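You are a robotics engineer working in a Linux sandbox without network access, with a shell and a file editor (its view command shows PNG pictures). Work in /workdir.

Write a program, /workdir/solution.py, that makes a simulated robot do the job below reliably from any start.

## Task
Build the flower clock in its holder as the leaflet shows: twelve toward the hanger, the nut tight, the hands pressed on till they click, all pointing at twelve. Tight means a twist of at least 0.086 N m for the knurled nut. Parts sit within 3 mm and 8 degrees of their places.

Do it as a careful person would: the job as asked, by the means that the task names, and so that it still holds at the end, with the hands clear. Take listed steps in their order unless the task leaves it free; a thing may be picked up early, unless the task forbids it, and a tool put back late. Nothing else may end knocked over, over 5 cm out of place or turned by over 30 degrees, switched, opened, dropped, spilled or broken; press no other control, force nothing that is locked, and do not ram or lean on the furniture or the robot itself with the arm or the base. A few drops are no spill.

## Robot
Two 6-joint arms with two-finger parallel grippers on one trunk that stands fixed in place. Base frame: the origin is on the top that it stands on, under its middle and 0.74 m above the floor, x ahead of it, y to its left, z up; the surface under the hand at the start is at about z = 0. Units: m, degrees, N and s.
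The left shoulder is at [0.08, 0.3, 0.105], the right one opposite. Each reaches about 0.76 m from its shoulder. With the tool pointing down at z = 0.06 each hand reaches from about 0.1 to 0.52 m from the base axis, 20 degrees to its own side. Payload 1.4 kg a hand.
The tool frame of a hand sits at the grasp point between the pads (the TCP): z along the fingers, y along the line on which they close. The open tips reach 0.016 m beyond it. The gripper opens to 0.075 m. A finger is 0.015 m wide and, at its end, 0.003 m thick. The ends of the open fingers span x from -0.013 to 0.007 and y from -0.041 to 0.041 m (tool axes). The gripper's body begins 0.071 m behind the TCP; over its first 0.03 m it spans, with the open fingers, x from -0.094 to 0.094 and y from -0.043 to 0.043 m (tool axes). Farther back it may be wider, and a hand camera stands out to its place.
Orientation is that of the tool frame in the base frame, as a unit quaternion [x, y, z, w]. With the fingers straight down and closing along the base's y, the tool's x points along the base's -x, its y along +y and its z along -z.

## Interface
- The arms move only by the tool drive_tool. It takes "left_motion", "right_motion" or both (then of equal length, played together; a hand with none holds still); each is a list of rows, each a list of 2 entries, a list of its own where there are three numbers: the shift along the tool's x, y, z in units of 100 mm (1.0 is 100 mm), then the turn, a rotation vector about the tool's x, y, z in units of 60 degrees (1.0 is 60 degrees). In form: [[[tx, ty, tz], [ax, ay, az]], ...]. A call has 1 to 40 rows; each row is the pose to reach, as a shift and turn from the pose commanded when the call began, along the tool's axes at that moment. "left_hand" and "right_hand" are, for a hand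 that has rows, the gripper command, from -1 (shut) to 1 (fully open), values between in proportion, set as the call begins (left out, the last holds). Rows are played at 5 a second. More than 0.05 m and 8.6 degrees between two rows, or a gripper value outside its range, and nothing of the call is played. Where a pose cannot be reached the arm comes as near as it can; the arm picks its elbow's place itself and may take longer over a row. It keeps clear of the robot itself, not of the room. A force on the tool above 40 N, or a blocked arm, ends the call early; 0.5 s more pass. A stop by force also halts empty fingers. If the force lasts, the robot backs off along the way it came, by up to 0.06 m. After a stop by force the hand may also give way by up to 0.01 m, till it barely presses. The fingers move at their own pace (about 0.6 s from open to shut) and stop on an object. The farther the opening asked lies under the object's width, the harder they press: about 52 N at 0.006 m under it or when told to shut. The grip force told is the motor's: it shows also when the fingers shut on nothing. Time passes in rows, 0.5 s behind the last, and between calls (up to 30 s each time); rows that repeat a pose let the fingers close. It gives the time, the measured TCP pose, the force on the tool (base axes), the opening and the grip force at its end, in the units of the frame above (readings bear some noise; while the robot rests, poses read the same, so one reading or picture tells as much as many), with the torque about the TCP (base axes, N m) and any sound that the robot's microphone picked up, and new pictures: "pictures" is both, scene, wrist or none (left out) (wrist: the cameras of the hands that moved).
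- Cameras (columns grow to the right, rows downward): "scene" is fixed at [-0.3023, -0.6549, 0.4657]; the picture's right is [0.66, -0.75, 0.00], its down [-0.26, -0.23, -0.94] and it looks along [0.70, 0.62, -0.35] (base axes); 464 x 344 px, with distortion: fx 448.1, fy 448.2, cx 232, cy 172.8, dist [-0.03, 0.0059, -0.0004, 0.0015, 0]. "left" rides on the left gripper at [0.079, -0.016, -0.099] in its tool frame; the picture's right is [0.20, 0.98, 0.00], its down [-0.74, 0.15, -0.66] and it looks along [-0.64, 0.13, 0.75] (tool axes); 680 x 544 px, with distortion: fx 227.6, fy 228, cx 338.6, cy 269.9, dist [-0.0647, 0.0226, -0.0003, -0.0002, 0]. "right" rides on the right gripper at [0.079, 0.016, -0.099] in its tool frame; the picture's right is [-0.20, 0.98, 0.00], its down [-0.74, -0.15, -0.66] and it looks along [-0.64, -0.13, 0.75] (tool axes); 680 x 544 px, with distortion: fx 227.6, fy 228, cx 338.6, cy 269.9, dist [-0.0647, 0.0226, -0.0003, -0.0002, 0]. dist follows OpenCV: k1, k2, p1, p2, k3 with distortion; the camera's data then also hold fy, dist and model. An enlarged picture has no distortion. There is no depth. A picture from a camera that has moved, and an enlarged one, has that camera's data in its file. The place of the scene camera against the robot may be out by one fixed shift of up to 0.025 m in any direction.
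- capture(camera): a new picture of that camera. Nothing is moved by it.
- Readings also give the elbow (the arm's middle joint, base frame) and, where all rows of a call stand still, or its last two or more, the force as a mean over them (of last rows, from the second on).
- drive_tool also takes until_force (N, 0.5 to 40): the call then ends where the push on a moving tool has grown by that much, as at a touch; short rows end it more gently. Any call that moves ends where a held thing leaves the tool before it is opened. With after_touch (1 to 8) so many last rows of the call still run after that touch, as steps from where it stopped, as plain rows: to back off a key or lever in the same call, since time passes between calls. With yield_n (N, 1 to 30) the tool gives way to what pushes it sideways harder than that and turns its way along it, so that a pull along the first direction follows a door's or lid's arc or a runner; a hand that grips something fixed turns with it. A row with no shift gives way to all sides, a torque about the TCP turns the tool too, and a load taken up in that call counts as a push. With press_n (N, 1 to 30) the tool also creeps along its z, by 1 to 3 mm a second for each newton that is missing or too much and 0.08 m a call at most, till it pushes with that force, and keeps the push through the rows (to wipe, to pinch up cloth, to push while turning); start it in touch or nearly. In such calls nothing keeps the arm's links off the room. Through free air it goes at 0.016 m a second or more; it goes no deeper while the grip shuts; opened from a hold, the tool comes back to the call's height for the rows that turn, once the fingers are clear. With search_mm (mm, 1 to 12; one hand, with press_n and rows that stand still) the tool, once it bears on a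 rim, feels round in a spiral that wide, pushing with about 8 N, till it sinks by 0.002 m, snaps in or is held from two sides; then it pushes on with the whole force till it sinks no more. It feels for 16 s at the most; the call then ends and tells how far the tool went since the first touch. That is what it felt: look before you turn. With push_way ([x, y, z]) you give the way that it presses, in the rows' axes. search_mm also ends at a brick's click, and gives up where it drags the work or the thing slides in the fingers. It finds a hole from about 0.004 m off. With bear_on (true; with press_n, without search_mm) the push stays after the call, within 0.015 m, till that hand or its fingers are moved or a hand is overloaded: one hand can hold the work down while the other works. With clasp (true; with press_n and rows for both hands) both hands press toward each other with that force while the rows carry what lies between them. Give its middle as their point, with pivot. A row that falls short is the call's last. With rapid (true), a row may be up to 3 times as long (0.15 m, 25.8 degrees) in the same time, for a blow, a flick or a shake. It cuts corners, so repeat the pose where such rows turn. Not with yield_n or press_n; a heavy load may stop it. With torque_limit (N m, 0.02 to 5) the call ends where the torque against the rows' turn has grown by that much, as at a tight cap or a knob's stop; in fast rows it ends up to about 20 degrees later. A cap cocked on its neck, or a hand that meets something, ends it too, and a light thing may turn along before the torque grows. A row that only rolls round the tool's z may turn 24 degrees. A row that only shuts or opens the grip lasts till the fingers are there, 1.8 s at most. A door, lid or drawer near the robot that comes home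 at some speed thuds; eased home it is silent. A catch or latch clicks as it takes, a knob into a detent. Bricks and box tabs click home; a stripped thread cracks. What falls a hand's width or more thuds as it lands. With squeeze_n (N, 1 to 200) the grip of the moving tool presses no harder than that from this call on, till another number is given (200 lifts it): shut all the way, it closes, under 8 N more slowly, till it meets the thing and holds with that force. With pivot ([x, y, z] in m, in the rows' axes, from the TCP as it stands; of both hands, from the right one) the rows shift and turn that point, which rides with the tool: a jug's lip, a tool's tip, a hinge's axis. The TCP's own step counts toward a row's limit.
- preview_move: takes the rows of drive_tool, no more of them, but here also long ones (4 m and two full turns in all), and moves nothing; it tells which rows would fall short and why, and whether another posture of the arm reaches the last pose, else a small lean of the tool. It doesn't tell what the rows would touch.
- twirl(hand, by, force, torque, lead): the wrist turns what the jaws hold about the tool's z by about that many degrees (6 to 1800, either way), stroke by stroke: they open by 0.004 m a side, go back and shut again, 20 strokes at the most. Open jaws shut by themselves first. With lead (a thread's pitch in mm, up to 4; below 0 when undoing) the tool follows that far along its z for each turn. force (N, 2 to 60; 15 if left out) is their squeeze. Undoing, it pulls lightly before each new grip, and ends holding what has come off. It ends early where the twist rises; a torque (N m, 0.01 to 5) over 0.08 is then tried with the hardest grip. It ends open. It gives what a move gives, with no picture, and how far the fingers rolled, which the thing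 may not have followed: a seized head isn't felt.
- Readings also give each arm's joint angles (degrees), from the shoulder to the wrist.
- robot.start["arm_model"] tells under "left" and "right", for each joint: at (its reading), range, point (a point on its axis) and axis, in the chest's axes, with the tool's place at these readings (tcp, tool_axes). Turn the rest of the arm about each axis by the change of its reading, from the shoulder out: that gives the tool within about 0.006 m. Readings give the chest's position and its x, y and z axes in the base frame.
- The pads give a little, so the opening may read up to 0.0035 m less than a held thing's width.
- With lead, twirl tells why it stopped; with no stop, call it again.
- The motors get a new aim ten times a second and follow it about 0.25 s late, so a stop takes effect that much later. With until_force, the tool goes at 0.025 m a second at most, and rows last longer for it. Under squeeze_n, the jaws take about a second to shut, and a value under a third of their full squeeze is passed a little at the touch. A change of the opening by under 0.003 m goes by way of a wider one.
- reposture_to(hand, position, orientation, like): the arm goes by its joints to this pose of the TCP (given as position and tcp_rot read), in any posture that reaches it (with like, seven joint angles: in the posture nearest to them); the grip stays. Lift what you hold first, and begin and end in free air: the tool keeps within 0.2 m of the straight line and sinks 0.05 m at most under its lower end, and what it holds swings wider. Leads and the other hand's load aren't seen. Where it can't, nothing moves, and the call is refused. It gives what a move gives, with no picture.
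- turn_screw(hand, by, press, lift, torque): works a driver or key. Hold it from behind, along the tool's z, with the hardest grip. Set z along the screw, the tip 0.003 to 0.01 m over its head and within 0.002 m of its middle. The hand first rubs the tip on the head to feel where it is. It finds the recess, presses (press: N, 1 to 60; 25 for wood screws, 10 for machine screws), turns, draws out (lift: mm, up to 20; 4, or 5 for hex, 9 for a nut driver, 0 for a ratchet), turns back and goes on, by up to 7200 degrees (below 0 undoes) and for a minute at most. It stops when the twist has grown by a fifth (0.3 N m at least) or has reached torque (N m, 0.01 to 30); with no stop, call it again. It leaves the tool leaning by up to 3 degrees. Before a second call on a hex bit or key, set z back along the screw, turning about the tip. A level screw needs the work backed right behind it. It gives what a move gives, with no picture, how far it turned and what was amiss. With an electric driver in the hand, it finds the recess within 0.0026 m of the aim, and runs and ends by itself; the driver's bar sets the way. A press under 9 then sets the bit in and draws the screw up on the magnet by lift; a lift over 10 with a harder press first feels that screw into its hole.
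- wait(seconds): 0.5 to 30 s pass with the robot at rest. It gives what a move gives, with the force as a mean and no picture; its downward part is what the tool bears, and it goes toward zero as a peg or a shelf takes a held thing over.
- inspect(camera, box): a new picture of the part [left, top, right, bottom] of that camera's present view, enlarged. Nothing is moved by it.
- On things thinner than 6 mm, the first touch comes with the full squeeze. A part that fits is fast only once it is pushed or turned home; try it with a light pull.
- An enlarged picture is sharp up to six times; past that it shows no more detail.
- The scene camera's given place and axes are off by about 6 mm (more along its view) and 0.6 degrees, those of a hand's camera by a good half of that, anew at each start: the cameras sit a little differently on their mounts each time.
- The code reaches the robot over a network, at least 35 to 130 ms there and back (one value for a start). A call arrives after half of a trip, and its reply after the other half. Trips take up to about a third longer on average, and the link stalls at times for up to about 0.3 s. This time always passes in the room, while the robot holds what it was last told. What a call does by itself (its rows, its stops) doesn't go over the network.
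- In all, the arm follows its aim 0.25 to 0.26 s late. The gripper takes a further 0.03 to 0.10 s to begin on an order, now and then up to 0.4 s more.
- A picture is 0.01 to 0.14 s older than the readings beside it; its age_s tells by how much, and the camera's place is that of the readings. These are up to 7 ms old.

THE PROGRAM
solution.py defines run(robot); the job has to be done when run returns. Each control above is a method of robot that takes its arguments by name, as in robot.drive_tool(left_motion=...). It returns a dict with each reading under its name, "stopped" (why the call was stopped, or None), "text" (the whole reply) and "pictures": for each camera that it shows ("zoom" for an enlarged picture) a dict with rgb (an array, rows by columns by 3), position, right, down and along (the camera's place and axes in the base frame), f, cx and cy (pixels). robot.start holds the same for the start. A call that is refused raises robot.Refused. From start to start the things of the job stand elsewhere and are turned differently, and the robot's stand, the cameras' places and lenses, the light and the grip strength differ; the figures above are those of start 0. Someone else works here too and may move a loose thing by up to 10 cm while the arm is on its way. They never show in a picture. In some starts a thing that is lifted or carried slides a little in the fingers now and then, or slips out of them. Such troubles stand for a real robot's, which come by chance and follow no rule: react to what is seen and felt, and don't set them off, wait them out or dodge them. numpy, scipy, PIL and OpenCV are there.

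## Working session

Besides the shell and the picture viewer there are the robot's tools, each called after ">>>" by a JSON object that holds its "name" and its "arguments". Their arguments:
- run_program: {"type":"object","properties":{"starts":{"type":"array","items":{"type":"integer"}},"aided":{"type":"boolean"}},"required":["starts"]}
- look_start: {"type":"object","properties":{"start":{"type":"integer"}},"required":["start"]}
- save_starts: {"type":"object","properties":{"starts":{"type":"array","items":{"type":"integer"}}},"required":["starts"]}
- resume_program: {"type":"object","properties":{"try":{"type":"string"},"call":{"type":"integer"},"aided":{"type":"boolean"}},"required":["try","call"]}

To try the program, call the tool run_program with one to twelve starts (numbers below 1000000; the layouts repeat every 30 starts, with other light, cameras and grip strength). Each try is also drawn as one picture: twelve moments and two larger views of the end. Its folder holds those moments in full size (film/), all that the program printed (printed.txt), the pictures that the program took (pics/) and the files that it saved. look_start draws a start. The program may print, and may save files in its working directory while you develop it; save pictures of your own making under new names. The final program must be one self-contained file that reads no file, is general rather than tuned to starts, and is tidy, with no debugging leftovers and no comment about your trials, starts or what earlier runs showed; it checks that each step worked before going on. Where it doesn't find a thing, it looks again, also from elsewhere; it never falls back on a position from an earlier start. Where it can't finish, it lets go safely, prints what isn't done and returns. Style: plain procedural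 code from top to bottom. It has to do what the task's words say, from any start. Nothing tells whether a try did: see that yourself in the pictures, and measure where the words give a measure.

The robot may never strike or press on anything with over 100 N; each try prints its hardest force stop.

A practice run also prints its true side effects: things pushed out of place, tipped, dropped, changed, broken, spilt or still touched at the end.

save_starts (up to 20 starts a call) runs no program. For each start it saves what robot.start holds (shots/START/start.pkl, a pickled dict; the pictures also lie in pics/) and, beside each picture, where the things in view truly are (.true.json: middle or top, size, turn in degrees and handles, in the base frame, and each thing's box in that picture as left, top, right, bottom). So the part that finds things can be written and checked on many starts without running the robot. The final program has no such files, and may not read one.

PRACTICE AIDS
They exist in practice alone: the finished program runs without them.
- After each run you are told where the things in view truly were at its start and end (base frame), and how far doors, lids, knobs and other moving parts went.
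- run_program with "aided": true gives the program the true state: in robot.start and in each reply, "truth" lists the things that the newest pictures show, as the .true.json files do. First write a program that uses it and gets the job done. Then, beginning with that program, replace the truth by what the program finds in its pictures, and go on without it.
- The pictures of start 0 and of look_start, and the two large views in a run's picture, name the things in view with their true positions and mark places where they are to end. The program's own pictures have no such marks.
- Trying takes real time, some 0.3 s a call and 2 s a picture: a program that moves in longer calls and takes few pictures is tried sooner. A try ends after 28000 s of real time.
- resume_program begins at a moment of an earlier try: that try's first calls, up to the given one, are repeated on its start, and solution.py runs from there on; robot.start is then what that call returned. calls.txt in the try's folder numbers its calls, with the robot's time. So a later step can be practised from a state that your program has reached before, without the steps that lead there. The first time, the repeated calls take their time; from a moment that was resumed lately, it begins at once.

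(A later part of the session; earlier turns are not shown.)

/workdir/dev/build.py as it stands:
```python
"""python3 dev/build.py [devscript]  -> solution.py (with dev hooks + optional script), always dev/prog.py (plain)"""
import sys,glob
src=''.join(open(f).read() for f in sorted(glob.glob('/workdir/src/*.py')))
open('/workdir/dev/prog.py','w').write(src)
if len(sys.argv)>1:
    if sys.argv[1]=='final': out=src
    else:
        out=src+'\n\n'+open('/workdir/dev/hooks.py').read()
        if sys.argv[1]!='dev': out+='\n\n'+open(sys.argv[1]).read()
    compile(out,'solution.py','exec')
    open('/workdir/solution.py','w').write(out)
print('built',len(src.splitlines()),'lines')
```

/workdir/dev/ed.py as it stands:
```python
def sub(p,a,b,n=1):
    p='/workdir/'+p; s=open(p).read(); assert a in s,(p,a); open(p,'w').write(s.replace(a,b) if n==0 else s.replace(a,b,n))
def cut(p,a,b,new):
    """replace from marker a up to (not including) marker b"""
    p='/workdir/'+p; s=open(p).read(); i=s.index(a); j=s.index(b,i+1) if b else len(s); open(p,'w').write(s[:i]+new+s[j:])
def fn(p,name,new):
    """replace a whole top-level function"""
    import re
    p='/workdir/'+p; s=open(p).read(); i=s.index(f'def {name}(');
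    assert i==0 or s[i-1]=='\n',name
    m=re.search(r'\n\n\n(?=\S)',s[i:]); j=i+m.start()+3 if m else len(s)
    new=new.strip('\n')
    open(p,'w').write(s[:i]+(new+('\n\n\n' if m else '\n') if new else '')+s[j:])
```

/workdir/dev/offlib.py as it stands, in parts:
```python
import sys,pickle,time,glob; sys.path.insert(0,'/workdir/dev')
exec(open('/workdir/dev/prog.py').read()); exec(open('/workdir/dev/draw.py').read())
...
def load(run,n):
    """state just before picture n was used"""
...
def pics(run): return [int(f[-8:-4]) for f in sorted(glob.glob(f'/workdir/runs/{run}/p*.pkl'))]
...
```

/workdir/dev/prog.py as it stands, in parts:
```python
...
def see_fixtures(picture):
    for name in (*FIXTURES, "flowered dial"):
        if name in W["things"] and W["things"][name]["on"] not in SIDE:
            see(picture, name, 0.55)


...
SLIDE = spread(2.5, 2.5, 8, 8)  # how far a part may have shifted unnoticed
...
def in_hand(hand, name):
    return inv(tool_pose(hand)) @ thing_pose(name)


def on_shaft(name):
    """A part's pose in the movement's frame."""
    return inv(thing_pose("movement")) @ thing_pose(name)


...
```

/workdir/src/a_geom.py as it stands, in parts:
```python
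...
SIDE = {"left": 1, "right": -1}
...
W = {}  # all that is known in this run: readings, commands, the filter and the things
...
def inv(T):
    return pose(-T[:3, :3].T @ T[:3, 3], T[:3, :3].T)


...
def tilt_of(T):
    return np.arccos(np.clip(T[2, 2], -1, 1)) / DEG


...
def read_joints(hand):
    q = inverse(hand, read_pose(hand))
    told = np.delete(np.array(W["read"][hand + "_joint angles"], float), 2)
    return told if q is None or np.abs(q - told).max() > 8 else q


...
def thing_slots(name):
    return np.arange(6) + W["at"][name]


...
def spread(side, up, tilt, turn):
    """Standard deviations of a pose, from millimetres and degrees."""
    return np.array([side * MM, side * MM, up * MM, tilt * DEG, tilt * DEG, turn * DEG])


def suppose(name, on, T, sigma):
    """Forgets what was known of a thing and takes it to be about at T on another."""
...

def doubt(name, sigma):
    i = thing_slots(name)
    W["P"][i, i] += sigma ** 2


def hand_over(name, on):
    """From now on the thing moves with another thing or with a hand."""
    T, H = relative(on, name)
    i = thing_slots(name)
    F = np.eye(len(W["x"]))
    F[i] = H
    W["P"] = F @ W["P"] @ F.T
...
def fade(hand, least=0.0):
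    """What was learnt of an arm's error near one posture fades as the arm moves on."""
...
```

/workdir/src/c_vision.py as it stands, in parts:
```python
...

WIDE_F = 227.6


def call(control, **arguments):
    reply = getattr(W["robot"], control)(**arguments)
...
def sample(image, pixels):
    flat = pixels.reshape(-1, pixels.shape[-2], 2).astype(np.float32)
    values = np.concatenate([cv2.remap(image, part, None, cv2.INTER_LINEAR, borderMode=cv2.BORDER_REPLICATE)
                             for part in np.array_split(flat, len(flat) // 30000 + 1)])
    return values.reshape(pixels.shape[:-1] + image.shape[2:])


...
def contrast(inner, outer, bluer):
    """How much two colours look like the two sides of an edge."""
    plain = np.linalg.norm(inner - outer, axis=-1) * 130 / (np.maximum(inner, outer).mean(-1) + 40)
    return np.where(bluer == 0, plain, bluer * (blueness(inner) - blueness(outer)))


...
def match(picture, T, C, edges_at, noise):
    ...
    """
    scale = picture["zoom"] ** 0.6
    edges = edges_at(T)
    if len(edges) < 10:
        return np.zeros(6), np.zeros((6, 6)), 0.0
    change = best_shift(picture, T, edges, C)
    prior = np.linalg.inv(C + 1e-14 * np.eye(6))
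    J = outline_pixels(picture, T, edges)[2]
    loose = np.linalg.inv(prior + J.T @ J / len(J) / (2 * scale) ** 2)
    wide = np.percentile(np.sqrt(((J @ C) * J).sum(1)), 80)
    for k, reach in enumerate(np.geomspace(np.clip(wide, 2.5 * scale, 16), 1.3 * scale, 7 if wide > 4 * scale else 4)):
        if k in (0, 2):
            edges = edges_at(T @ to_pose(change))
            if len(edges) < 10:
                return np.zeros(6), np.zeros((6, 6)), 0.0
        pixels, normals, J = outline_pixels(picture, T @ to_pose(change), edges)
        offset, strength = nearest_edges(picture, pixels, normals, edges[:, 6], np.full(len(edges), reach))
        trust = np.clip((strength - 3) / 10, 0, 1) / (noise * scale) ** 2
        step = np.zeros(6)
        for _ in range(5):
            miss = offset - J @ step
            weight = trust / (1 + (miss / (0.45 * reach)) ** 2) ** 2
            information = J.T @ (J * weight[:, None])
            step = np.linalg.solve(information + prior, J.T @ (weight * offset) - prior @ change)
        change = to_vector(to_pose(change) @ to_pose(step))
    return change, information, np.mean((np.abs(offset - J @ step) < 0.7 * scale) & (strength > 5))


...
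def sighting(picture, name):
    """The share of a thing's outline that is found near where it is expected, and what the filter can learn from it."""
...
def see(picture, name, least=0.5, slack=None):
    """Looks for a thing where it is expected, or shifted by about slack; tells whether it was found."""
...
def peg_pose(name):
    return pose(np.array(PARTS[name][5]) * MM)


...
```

```bash
cd /workdir && python3 - <<'E'
import sys; sys.path.insert(0,'/workdir/dev')
from ed import *
fn('src/a_geom.py','doubt','''
def doubt(name, sigma):
    """Allows that a thing has shifted; between the pads of a hand it can only slide along them."""
    on, i = W["things"][name]["on"], thing_slots(name)
    ways = np.diag(sigma)
    if on in SIDE:
        closing = W["things"][name]["origin"][1, :3]
        ways[:3] -= np.outer(closing, closing) @ ways[:3]
        ways[3:, 3:5] = np.outer(closing, closing) @ ways[3:, 3:5]
    W["P"][np.ix_(i, i)] += ways @ ways.T
''')
# orientation-aware share
sub('src/c_vision.py','''    return change, information, np.mean((np.abs(offset - J @ step) < 0.7 * scale) & (strength > 5))''','''    ahead = 1.5 * np.c_[normals[:, 1], -normals[:, 0]]
    at = (pixels + offset[:, None] * normals)[None]
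    lengthwise = contrast(sample(picture["image"], at - ahead), sample(picture["image"], at + ahead), 0)[0]
    return change, information, np.mean((np.abs(offset - J @ step) < 0.7 * scale) & (strength > np.maximum(5, 2.5 * lengthwise)))''')
sub('src/c_vision.py','''    loose = np.linalg.inv(prior + J.T @ J / len(J) / (2 * scale) ** 2)
''','')
sub('src/c_vision.py','''WIDE_F = 227.6


''','')
E
python3 dev/build.py; cat > dev/t_track.py <<'E'
exec(open('/workdir/dev/offlib.py').read())
def track(run,n0,n1,name):
    """n0: the picture after the fingers closed"""
    first=True; out=[]
    ns=[n for n in pics(run) if n0-9<=n<=n1]
    ns=[n for n in ns]
    for n in ns:
        keep=None if first else (W['x'],W['P'],W['things'],W['last_seen'])
        p=load(run,n); h=p['hand']
        if first:
            suppose(name,'hands board',peg_pose(name),spread(.7,.1,.3,1.5)); first=False; W['last_seen']={s:read_joints(s) for s in SIDE}
        else: W['x'],W['P'],W['things'],W['last_seen']=keep
        fade(h,0.02)
        if p['zoom']<1.1: see_fixtures(p); continue
        if n==n0: doubt(name,spread(.5,.15,1.5,6))
        if n>n0+3: see(p,'movement'); 
        s=sighting(p,name)[0]; ok=see(p,name,slack=SLIDE)
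        if n==n0: hand_over(name,h)
        if n>=n0: out.append(f"{n}:{s:.2f} {in_hand(h,name)[:3,3]*1000}"+(f"{on_shaft(name)[:3,3]*1000} t{tilt_of(on_shaft(name)):.0f}" if n>n0+3 else ''))
    print(run,name); print('\n'.join(out))
np.set_printoptions(precision=1)
track('017_start33',638,695,'hour hand'); track('017_start36',663,735,'hour hand'); track('017_start38',766,874,'minute hand')
E
python3 dev/t_track.py
```

```text
built 1948 lines
017_start33 hour hand
638:0.49 [ 2.6  1.  18.3]
640:0.44 [ 2.6  1.  18.3]
645:0.43 [ 2.6  1.  18.3][ -9.    6.2 107.6] t7
648:0.58 [ 2.4  0.1 18.3][ -5.3   0.5 110.4] t7
655:0.32 [ 2.4  0.1 18.3][-6.9 -1.5 92.7] t6
669:0.25 [ 2.4  0.1 18.3][-7.   1.1 91.6] t5
672:0.52 [ 2.4  0.1 18.4][ -6.8  -0.6 113.3] t6
675:0.72 [ 2.4  0.1 17.7][ -9.4   0.2 105.3] t7
683:0.88 [ 2.4  0.1 17.6][-8.6 -2.7 96. ] t5
695:0.83 [ 2.4  0.1 17.7][-8.1 -2.4 89.3] t5
017_start36 hour hand
663:0.90 [ 0.9 -0.  15.9]
665:0.91 [ 0.9 -0.  16. ]
670:0.78 [ 0.9 -0.  16. ][ -5.5   1.1 110.5] t3
673:0.91 [ 0.9 -0.  16. ][ -5.3  -0.4 113.4] t6
686:0.22 [ 0.8 -0.  15.8][-3.8 -1.4 93.1] t2
697:0.88 [ 0.8  0.  15.8][-5.   0.4 92.6] t2
700:0.94 [ 0.8  0.  15.8][ -2.1   2.5 116. ] t3
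703:0.76 [ 0.8  0.  15.8][ -3.9  -0.8 107.4] t2
706:0.95 [ 0.8  0.  15.8][ -4.6   1.2 114.5] t3
717:0.76 [ 0.8  0.  15.8][-8.8 -2.9 96.6] t1
735:0.92 [ 0.8  0.  15.8][-8.1  1.3 92.6] t2
017_start38 minute hand
766:0.93 [ 2.4  0.  16. ]
768:0.89 [ 2.4 -0.  16. ]
773:0.63 [ 2.4 -0.  16. ][ -3.3   0.2 113.3] t2
778:0.89 [ 2.4 -0.  16. ][-3.1 -0.1 95.4] t1
788:0.77 [ 2.4 -0.1 16. ][-1.   0.9 89.1] t2
791:0.68 [ 2.4 -0.1 16. ][ -1.7  -0.2 110.7] t2
794:0.83 [ 2.4 -0.1 16. ][ -3.9   0.7 104.6] t1
800:0.92 [ 2.4 -0.1 16. ][-4.2  0.3 94.8] t0
816:0.85 [ 2.4 -0.1 16. ][-2.8  2.3 92.5] t1
819:0.70 [ 2.4 -0.1 16. ][ -3.6   1.6 110.8] t1
822:0.71 [ 2.4 -0.1 16. ][ -6.4   1.3 106.8] t1
834:0.89 [ 2.4 -0.1 16. ][-3.1  1.2 97.4] t1
849:0.89 [ 2.4 -0.1 16. ][-1.5  1.3 87.2] t2
852:0.79 [ 2.4 -0.1 16. ][ -0.9  -0.1 110.2] t2
855:0.82 [ 2.4 -0.1 16. ][ -6.7   2.1 108.6] t2
861:0.88 [ 2.4 -0.1 16. ][-5.7  1.3 97.8] t2
874:0.92 [ 2.4 -0.1 16. ][-4.5  2.1 92.9] t3
```

```bash
cd /workdir && wc -l src/*.py dev/*.py && cat src/a_geom.py src/b_shapes.py
```

```text
   319 src/a_geom.py
   201 src/b_shapes.py
   451 src/c_vision.py
   231 src/d_motion.py
   301 src/e_plan.py
   430 src/f_tasks.py
    15 src/z_run.py
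    38 dev/base.py
    12 dev/build.py
    33 dev/calib.py
    14 dev/draw.py
    13 dev/ed.py
    45 dev/fiterr.py
    58 dev/fitfing.py
   104 dev/fitfix.py
    38 dev/fithand.py
    92 dev/hooks.py
    66 dev/kin.py
    19 dev/kin0.py
    16 dev/lib.py
    14 dev/lint.py
    13 dev/mont.py
    34 dev/off1.py
    14 dev/off2.py
    13 dev/off3.py
     7 dev/off4.py
    31 dev/offlib.py
    26 dev/offplan.py
    15 dev/plot.py
  1948 dev/prog.py
    14 dev/rect.py
    53 dev/s1.py
     9 dev/stiff.py
     3 dev/t1.py
     8 dev/t_dial.py
    16 dev/t_find.py
    22 dev/t_track.py
    54 dev/vis.py
  4790 total
"""Builds the flower clock: hanger, gasket, spacer, dial, washer, nut, then the three hands.

The arms are soft and their readings are off by millimetres, so all fits are steered by the hand
cameras.  Outlines of known shapes are matched in the pictures, and a Kalman filter keeps the arms'
errors and the poses of all things.  Lengths are in metres and joint angles in degrees.
"""
import cv2
import numpy as np
from scipy.spatial import ConvexHull
from scipy.spatial.transform import Rotation

MM = 0.001
DEG = np.pi / 180
SIDE = {"left": 1, "right": -1}
OTHER = {"left": "right", "right": "left"}

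W = {}  # all that is known in this run: readings, commands, the filter and the things


class Unfinished(Exception):
    """A step could not be done."""


class Mishap(Exception):
    """A try at a step went wrong, and the step may be tried again."""


# ---------------------------------------------------------------- poses

def rx(a):
    c, s = np.cos(a * DEG), np.sin(a * DEG)
    return np.array([[1, 0, 0], [0, c, -s], [0, s, c]])


def ry(a):
    c, s = np.cos(a * DEG), np.sin(a * DEG)
    return np.array([[c, 0, s], [0, 1, 0], [-s, 0, c]])


def rz(a):
    c, s = np.cos(a * DEG), np.sin(a * DEG)
    return np.array([[c, -s, 0], [s, c, 0], [0, 0, 1]])


def pose(p=(0, 0, 0), R=None):
    T = np.eye(4)
    T[:3, 3] = p
    if R is not None:
        T[:3, :3] = R
    return T


def inv(T):
    return pose(-T[:3, :3].T @ T[:3, 3], T[:3, :3].T)


def to_pose(v):
    return pose(v[:3], cv2.Rodrigues(np.array(v[3:6], float))[0])


def to_vector(T):
    R = T[:3, :3]
    a = np.array([R[2, 1] - R[1, 2], R[0, 2] - R[2, 0], R[1, 0] - R[0, 1]]) / 2
    s = np.linalg.norm(a)
    return np.r_[T[:3, 3], a * (np.arctan2(s, (np.trace(R) - 1) / 2) / s if s > 1e-12 else 1)]


def apply(T, P):
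    return np.asarray(P, float) @ T[:3, :3].T + T[:3, 3]


def lifted(T, dz):
    return pose((0, 0, dz)) @ T


def wrap(a):
    return (a + 180) % 360 - 180


def yaw_of(T):
    return np.arctan2(T[1, 0], T[0, 0]) / DEG


def tilt_of(T):
    return np.arccos(np.clip(T[2, 2], -1, 1)) / DEG


def downward(yaw, lean=0.0):
    """Fingers down and closing level, their tips leaning toward the heading yaw."""
    return rz(yaw) @ ry(180 - lean)


# ---------------------------------------------------------------- the arm

LOW = np.array([-148, -88, 22, -88, 2, -118.0])
HIGH = np.array([173, 118, 175, 88, 178, 118.0])
UPPER_ARM, FOREARM, WRIST = 0.264, np.array([0.245, 0, 0.06]), 0.074
TCP_OFFSET = np.array([0.044, 0, 0.1663])


def arm_base(hand):
    return np.array([0.06, 0.3 * SIDE[hand], 0.105])


def chain(hand, q):
    """The tool's pose, and a point and the axis of each joint from the shoulder's pitch on."""
    s = SIDE[hand]
    R = rz(-s * q[0])
    p = arm_base(hand) + R @ [0.02, 0, 0]
    joints = [(p, R[:, 1])]
    R = R @ ry(q[1])
    p = p + R[:, 2] * UPPER_ARM
    joints.append((p, R[:, 1]))
    R = R @ ry(q[2] - 90)
    p = p + R @ FOREARM
    joints.append((p, R[:, 1]))
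    R = R @ ry(q[3])
    p = p + R[:, 0] * WRIST
    joints.append((p, s * R[:, 2]))
    R = R @ rz(s * (q[4] - 90))
    joints.append((p, -s * R[:, 0]))
    R = R @ rx(-s * q[5]) @ ry(90)
    return pose(p + R @ TCP_OFFSET, R), joints


def forward(hand, q):
    return chain(hand, q)[0]


def inverse(hand, T):
    """Joint angles for a tool pose, or None where it is too far."""
    s = SIDE[hand]
    w = T[:3, 3] - T[:3, :3] @ TCP_OFFSET - arm_base(hand)
    heading = np.arctan2(w[1], w[0]) / DEG
    M = rz(-heading) @ T[:3, :3] @ ry(-90)
    pitch = np.arctan2(-M[2, 0], M[0, 0])
    u = np.hypot(w[0], w[1]) - 0.02 - WRIST * np.cos(pitch)
    v = w[2] + WRIST * np.sin(pitch)
    fore = np.linalg.norm(FOREARM)
    k = (u * u + v * v - UPPER_ARM ** 2 - fore ** 2) / (2 * UPPER_ARM * fore)
    if abs(k) > 1:
        return None
    bend = np.arccos(k)
    shoulder = (np.arctan2(u, v) - np.arctan2(fore * np.sin(bend), UPPER_ARM + fore * k)) / DEG
    elbow = (bend + np.arctan2(FOREARM[2], FOREARM[0])) / DEG
    return np.array([-s * heading, shoulder, elbow, wrap(pitch / DEG - shoulder - elbow + 90),
                     90 + s * np.arcsin(np.clip(M[1, 0], -1, 1)) / DEG,
                     -s * np.arctan2(-M[1, 2], M[1, 1]) / DEG])


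def joint_room(q):
    return -99.0 if q is None else min((q - LOW).min(), (HIGH - q).min())


def gravity_load(hand, q):
    """Rough torques of the links' weight on the joints from the shoulder's pitch on."""
    T, joints = chain(hand, q)
    P = np.array([p for p, _ in joints])
    A = np.array([a for _, a in joints])
    centres = np.vstack([(P[:3] + P[1:4]) / 2, P[3], apply(T, [-0.03, 0, -0.09])])
    weights = 9.8 * np.array([1.4, 1.0, 0.47, 0.4, 0.7])
    beyond = np.triu(np.ones((5, 5))) * weights
    lever = beyond @ centres - beyond.sum(1)[:, None] * P
    return lever[:, 0] * A[:, 1] - lever[:, 1] * A[:, 0]


def read_pose(hand):
    r = W["read"]
    return pose(r[hand + "_position"], Rotation.from_quat(r[hand + "_tcp_rot"]).as_matrix())


def read_joints(hand):
    q = inverse(hand, read_pose(hand))
    told = np.delete(np.array(W["read"][hand + "_joint angles"], float), 2)
    return told if q is None or np.abs(q - told).max() > 8 else q


def opening(hand):
    return W["read"][hand + "_width"]


# ---------------------------------------------------------------- the filter

# Per arm: joint offsets, sag under load, place of the foot, place of the tool, and a part that
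# holds only near the posture in which it was seen.
PASSING = np.array([0.6 * MM] * 3 + [0.2 * DEG] * 3)
ARM_SIGMA = np.r_[[2.0] * 6, 0.15, 0.2, 0.8, 0.8, 1.5, [4 * MM] * 3, [0.7 * DEG] * 2,
                  [0.6 * MM] * 3, [0.3 * DEG] * 3, PASSING]
ARM_AT = {"left": 0, "right": len(ARM_SIGMA)}


def start_filter(names):
    n = 2 * len(ARM_SIGMA)
    W["at"] = {name: n + 6 * k for k, name in enumerate(names)}
    W["x"] = np.zeros(n + 6 * len(names))
    W["P"] = np.diag(np.r_[ARM_SIGMA, ARM_SIGMA, np.zeros(6 * len(names))] ** 2)
    W["things"] = {}
    W["last_seen"] = {hand: read_joints(hand) for hand in SIDE}


def arm_slots(hand):
    return np.arange(len(ARM_SIGMA)) + ARM_AT[hand]


def thing_slots(name):
    return np.arange(6) + W["at"][name]


def tool_pose(hand, q=None, x=None):
    """Where the tool truly is at these joint readings."""
    q = read_joints(hand) if q is None else q
    e = (W["x"] if x is None else x)[arm_slots(hand)]
    T = forward(hand, q + e[:6] + np.r_[0, e[6:11] * gravity_load(hand, q)])
    foot = pose(arm_base(hand))
    return foot @ to_pose(np.r_[e[11:16], 0]) @ inv(foot) @ T @ to_pose(e[16:22] + e[22:28])


def joints_for(hand, T):
    """The joint readings at which the tool truly is at T, or None."""
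    aim = T
    for _ in range(5):
        q = inverse(hand, aim)
        if q is None:
            aim = pose((arm_base(hand) - aim[:3, 3]) * 0.02) @ aim
            continue
        miss = inv(tool_pose(hand, q)) @ T
        aim = aim @ miss
    return inverse(hand, aim) if q is not None else None


def thing_pose(name, x=None):
    thing = W["things"][name]
    T = thing["origin"] @ to_pose((W["x"] if x is None else x)[thing_slots(name)])
    if thing["on"] in SIDE:
        return tool_pose(thing["on"], None, x) @ T
    return thing_pose(thing["on"], x) @ T if thing["on"] else T


def slots_behind(name):
    if name in SIDE:
        return arm_slots(name)
    if name is None:
        return np.zeros(0, int)
    return np.r_[thing_slots(name), slots_behind(W["things"][name]["on"])]


def frame(name, x=None):
    if name in SIDE:
        return tool_pose(name, None, x)
    return np.eye(4) if name is None else thing_pose(name, x)


def relative(a, b):
    """The pose of b seen from a, and how it changes (in b's axes) with the filter's state."""
    T = inv(frame(a)) @ frame(b)
    H = np.zeros((6, len(W["x"])))
    for i in np.setxor1d(slots_behind(a), slots_behind(b)):
        x = W["x"].copy()
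        x[i] += 1e-5
        H[:, i] = to_vector(inv(T) @ inv(frame(a, x)) @ frame(b, x)) / 1e-5
    return T, H


def spread(side, up, tilt, turn):
    """Standard deviations of a pose, from millimetres and degrees."""
    return np.array([side * MM, side * MM, up * MM, tilt * DEG, tilt * DEG, turn * DEG])


def suppose(name, on, T, sigma):
    """Forgets what was known of a thing and takes it to be about at T on another."""
    i = thing_slots(name)
    W["things"][name] = {"on": on, "origin": T}
    W["x"][i] = 0
    W["P"][i, :] = W["P"][:, i] = 0
    W["P"][i, i] = sigma ** 2


def doubt(name, sigma):
    """Allows that a thing has shifted; between the pads of a hand it can only slide along them."""
    on, i = W["things"][name]["on"], thing_slots(name)
    ways = np.diag(sigma)
    if on in SIDE:
        closing = W["things"][name]["origin"][1, :3]
        ways[:3] -= np.outer(closing, closing) @ ways[:3]
        ways[3:, 3:5] = np.outer(closing, closing) @ ways[3:, 3:5]
    W["P"][np.ix_(i, i)] += ways @ ways.T


def hand_over(name, on):
    """From now on the thing moves with another thing or with a hand."""
    T, H = relative(on, name)
    i = thing_slots(name)
    F = np.eye(len(W["x"]))
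    F[i] = H
    W["P"] = F @ W["P"] @ F.T
    W["x"][i] = 0
    W["things"][name] = {"on": on, "origin": T}


def fade(hand, least=0.0):
    """What was learnt of an arm's error near one posture fades as the arm moves on."""
    q = read_joints(hand)
    keep = np.exp(-least - np.linalg.norm((q - W["last_seen"][hand]) * [1, 1, 1, 0.7, 0.5, 0.3]) / 25)
    i = arm_slots(hand)[-6:]
    W["x"][i] *= keep
    W["P"][i, :] *= keep
    W["P"][:, i] *= keep
    W["P"][i, i] += (1 - keep ** 2) * PASSING ** 2
    W["last_seen"][hand] = q


def learn(H, shift, information):
    """Takes in a relative pose that was fitted with the filter's own prediction as its prior."""
    P = W["P"]
    C = H @ P @ H.T + 1e-14 * np.eye(6)
    W["x"] = W["x"] + P @ H.T @ np.linalg.solve(C, shift)
    P = P - P @ H.T @ np.linalg.solve(np.eye(6) + information @ C, information) @ H @ P
    W["P"] = (P + P.T) / 2


# ---------------------------------------------------------------- shapes

# A part's origin is the middle of its hole's lower end; its x points to twelve.
# radius, height, radius of the hole if its edge shows well, height of the seat on the clock, board, place on it (all mm)
PARTS = {
    "steel hanger": (15.0, 1.0, 4.4, 56.0, "dial board", (-59, 75, 20)),
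    "rubber gasket": (12.0, 2.5, 5.0, 57.0, "dial board", (70, 75, 20)),
    "dial spacer": (20.0, 8.0, 4.5, 59.5, None, None),
    "flowered dial": (60.0, 1.2, 4.3, 67.5, "dial board", (-35, -50, 63)),
    "brass washer": (9.3, 1.6, 4.7, 68.7, "hands board", (0, 85, 20)),
    "knurled nut": (9.2, 8.0, 5.0, 70.3, "hands board", (-60, 85, 20)),
    "hour hand": (6.05, 5.0, 0.0, 80.0, "hands board", (-45, 30, 20)),
    "minute hand": (6.05, 5.0, 0.0, 85.0, "hands board", (-45, -30, 20)),
    "second hand": (6.05, 6.5, 0.0, 90.0, "hands board", (-45, -90, 20)),
}
RADIUS, HEIGHT, HOLE, SEAT = ({name: row[k] * MM for name, row in PARTS.items()} for k in range(4))
HANGER, GASKET, SPACER, DIAL, WASHER, NUT = list(PARTS)[:6]
FIXTURES = ("holder", "movement", "dial board", "hands board")
# Half of a pointer's outline as (length, half width), and the height of its upper face
POINTER = {
    "hour hand": np.array([[6, 2.25], [23.8, 3.87], [34.4, 0.3]]) * MM,
    "minute hand": np.array([[6, 1.82], [33.7, 3.1], [48.9, 0.3]]) * MM,
    "second hand": np.array([[6, 0.77], [35.7, 1.32], [51.4, 0.3]]) * MM,
}
POINTER_TOP = 0.8 * MM
HANGER_CORNERS = np.array([[40, 3, 12.15], [-6, 7, 8.15], [-6, -7, 8.15], [40, -3, 12.15]]) * MM  # x, y, radius
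DIAL_DOTS = np.array([rz(30 * hour)[:2, 0] * 0.05 for hour in range(12) if hour % 3])
# Steps of the movement's shaft: radius, foot, top
SHAFT = np.array([[3.9, 56, 80], [2.6, 80, 85], [1.7, 85, 90], [0.9, 90, 94]]) * MM
SHAFT_TIP = SHAFT[-1, 2]
THREAD_START, PITCH = 76.3 * MM, 1.0 * MM
BOARD = np.array([110, 120, 8]) * MM
PLATE, BLOCK, CASE = np.array([[65, 65, 7.4], [39.2, 39.2, 48.4], [28, 28, 55.2]]) * MM
# Corners of a finger: tool x, distance behind its pad, tool z
FINGER = np.array([[5.26, 0, 16], [5.91, 2.74, 16.91], [6.06, 7.64, -11.33], [6.59, 21.65, -46],
                   [-5.07, 0, 16], [-17.76, 0, 2.13], [-40.59, 1.62, -23.46]]) * MM
TIP = 16 * MM
FULL_OPENING = 0.075


def is_round(name):
    return name in (GASKET, SPACER, WASHER, NUT)


def box_corners(low, high):
    return np.array([[x, y, z] for x in (low[0], high[0]) for y in (low[1], high[1]) for z in (low[2], high[2])])


def slab_corners(size, foot=0.0):
    return box_corners((-size[0], -size[1], foot), size)


def disc_corners(radius, low, high, at=(0, 0)):
    a = np.arange(16) * np.pi / 8
    return np.array([[at[0] + radius * np.cos(t), at[1] + radius * np.sin(t), z] for t in a for z in (low, high)])


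def faces(corners):
    return np.unique(ConvexHull(corners).equations.round(7), axis=0)


def solids_of(name):
    """Convex pieces of a thing, as far as they hide others."""
    if name == "holder":
        return [slab_corners(BLOCK)]
    if name == "movement":
        return [slab_corners(CASE, BLOCK[2])] + [disc_corners(*step) for step in SHAFT]
    if name == "dial board":
        return [disc_corners(0.012, 0, 0.063, np.array(PARTS[DIAL][5]) * MM)]
    if name == "hands board":
        return []
    if name == HANGER:
        return [np.vstack([disc_corners(r, 0, HEIGHT[name], (x, y)) for x, y, r in HANGER_CORNERS])]
    pieces = [disc_corners(RADIUS[name], 0, HEIGHT[name])]
    if name in POINTER:
        pieces.append([[x, s * y, z] for x, y in POINTER[name] for s in (1, -1) for z in (0, POINTER_TOP)])
    return pieces


SOLIDS = {name: [faces(c) for c in solids_of(name)] for name in (*FIXTURES, *PARTS)}
FINGER_PIECES = [np.vstack([FINGER[[0, 1, 2, 4, 5]], np.array([[6, 0, -12], [-5, 2.5, 16]]) * MM]),
                 np.vstack([FINGER[[2, 3, 5, 6]], np.array([[6, 0, -11], [8, 0, -60], [8, 27, -56], [8, 20, -72],
                                                            [-65, 0, -50], [-65, 12, -60]]) * MM])]
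FINGER_SOLIDS = {s: [faces(c * [1, s, 1]) for c in FINGER_PIECES] for s in (1, -1)}
PALM_SOLID = faces(box_corners((-0.085, -0.047, -0.2), (0.008, 0.047, -0.058)))
PALM = [box_corners((-0.094, -0.045, -0.12), (0.01, 0.045, -0.071)), box_corners((-0.08, -0.036, -0.2), (-0.008, 0.036, -0.12)),
        box_corners((-0.01, -0.03, -0.125), (0.094, 0.03, -0.084))]
PALM_SOLIDS = [faces(corners) for corners in PALM]


def balls(points, radius):
    return np.c_[points, np.full(len(points), radius)]


def link_balls(hand, q):
    """Balls that cover an arm: those of its foot and upper arm, and those from the elbow to the wrist."""
    shoulder, elbow, wrist, swivel, _ = (p for p, _ in chain(hand, q)[1])
    foot = arm_base(hand) * [1, 1, 0.3]
    return (balls(np.vstack([foot, np.linspace(shoulder, elbow, 7)]), 0.042),
            balls(np.vstack([np.linspace(elbow, wrist, 7), swivel]), 0.04))


def finger_corners(width):
    return np.vstack([c * [1, s, 1] + [0, s * width / 2, 0] for c in FINGER_PIECES for s in (1, -1)])


def line(a, b, n, margin=0.06):
    """Points of an outline, each with its direction."""
    a, b = np.array(a, float), np.array(b, float)
    t = np.linspace(margin, 1 - margin, n)[:, None]
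    return np.hstack([a + (b - a) * t, np.tile((b - a) / np.linalg.norm(b - a), (n, 1))])


def arc(radius, z, start, end, n, at=(0, 0)):
    a = start + (end - start) * (np.arange(n) + 0.5) / n
    c, s, o = np.cos(a), np.sin(a), np.zeros(n)
    return np.c_[at[0] + radius * c, at[1] + radius * s, o + z, -s, c, o]


def ring_points(radius, z, n, at=(0, 0)):
    return arc(radius, z, 0, 2 * np.pi, n, at)[:, :3]


def slab_outline(size, foot, eye, n, upright=False, lower=True):
    x, y, top = size
    corners = [(x, y), (-x, y), (-x, -y), (x, -y)]
    facing = [eye[1] > y, eye[0] < -x, eye[1] < -y, eye[0] > x]
    parts = []
    for i in range(4):
        a, b = corners[i], corners[(i + 1) % 4]
        if lower or not facing[i]:
            z = foot if facing[i] else top
            parts.append(line((*a, z), (*b, z), n))
        if upright and facing[i] != facing[i - 1]:
            parts.append(line((*a, top), (*a, foot), n // 2, 0.15) if facing[i] else line((*a, foot), (*a, top), n // 2, 0.15))
    return np.vstack(parts)


def flanks(radius, low, high, eye, n):
    """The two upright lines that bound a cylinder as seen from the eye."""
    toward = np.arctan2(eye[1], eye[0])
    half = np.arccos(min(radius / max(np.hypot(eye[0], eye[1]), 1e-6), 1))
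    feet = [radius * np.array([np.cos(a), np.sin(a)]) for a in (toward + half, toward - half)]
    return np.vstack([line((*foot, low), (*foot, high), n, 0.1) for foot in feet])


def marked(points, bluer=0):
    """Adds whether the inside of the outline is bluer (1) or warmer (-1) than the outside; 0 is either."""
    return np.c_[points, np.full(len(points), bluer)]


def outline(name, eye):
    """The edges of a thing that show from the eye, all in the thing's own frame."""
    near = np.arctan2(eye[1], eye[0])
    if name in ("dial board", "hands board"):
        return marked(slab_outline(BOARD, 0, eye, 40), 1)
    if name == "holder":
        block = slab_outline(BLOCK, PLATE[2], eye, 20, upright=True)
        behind = eye + (block[:, :3] - eye) * ((eye[2] - PLATE[2]) / (eye[2] - block[:, 2]))[:, None]
        on_plate = np.abs(behind[:, :2]).max(1) < PLATE[0] - 3 * MM
        return np.vstack([marked(slab_outline(PLATE, 0, eye, 24), 1), marked(block[on_plate], -1)])
    if name == "movement":
        edges = [flanks(r, low + 0.5 * MM, top - MM, eye, n) for (r, low, top), n in zip(SHAFT, (14, 4, 4, 3))]
        edges.append(arc(SHAFT[1, 0], SHAFT[1, 1], near - 1.1, near + 1.1, 7))
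        return marked(np.vstack(edges))
    radius, height = RADIUS[name], HEIGHT[name]
    if name == HANGER:
        edges = []
        for k, (x, y, r) in enumerate(HANGER_CORNERS):
            out, (u, v, s) = rz(90 * k + 90)[:, 0], HANGER_CORNERS[(k + 1) % 4]
            edges += [arc(r, 0, k * np.pi / 2, (k + 1) * np.pi / 2, 6, (x, y)),
                      line([x, y, 0] + r * out, [u, v, 0] + s * out, (14, 6, 14, 3)[k])]
        edges = np.vstack(edges)
        edges[:, 2] = height * (np.cross(edges[:, 3:], eye - edges[:, :3])[:, 2] > 0)
        holes = [arc(HOLE[name], height, 0, 2 * np.pi, 16), arc(HOLE[name], height, 0.7, 2 * np.pi - 0.7, 12, (0.038, 0))]
        return marked(np.vstack([edges, *holes]))
    n, bevel = 60 if name == DIAL else 20, 0.35 * MM * (name in POINTER)
    edges = [arc(radius, bevel, near - 1.5, near + 1.5, n), arc(radius, height - bevel, near + 1.5, near + 2 * np.pi - 1.5, n)]
    if height > 4 * MM:
        edges.append(flanks(radius, 0.5 * MM, height - 0.5 * MM, eye, 4))
    if HOLE[name]:
        edges.append(arc(HOLE[name], height, 0, 2 * np.pi, 16))
    if name == DIAL:
        edges += [arc(1.8 * MM, height, 0, 2 * np.pi, 6, dot) for dot in DIAL_DOTS]
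    if name in POINTER:
        shape = POINTER[name]
        edges[1] = edges[1][(edges[1][:, 0] < 0) | (np.abs(edges[1][:, 1]) > shape[0, 1] + MM)]
        for a, b in zip(shape, shape[1:]):
            edges += [line((a[0], s * a[1], POINTER_TOP / 2), (b[0], s * b[1], POINTER_TOP / 2), 9, 0.1) for s in (1, -1)]
    return marked(np.vstack(edges))


def finger_outline(hand, width):
    edges = []
    for s in (1, -1):
        P = np.c_[FINGER[:, 0], s * (width / 2 + FINGER[:, 1]), FINGER[:, 2]]
        edges += [line(P[a], P[b], n, margin) for a, b, n, margin in
                  [(0, 1, 3, 0.3), (1, 2, 14, 0.1), (2, 3, 14, 0.1), (0, 4, 6, 0.2), (4, 5, 10, 0.1), (5, 6, 8, 0.1)]]
    return marked(np.vstack(edges))
```

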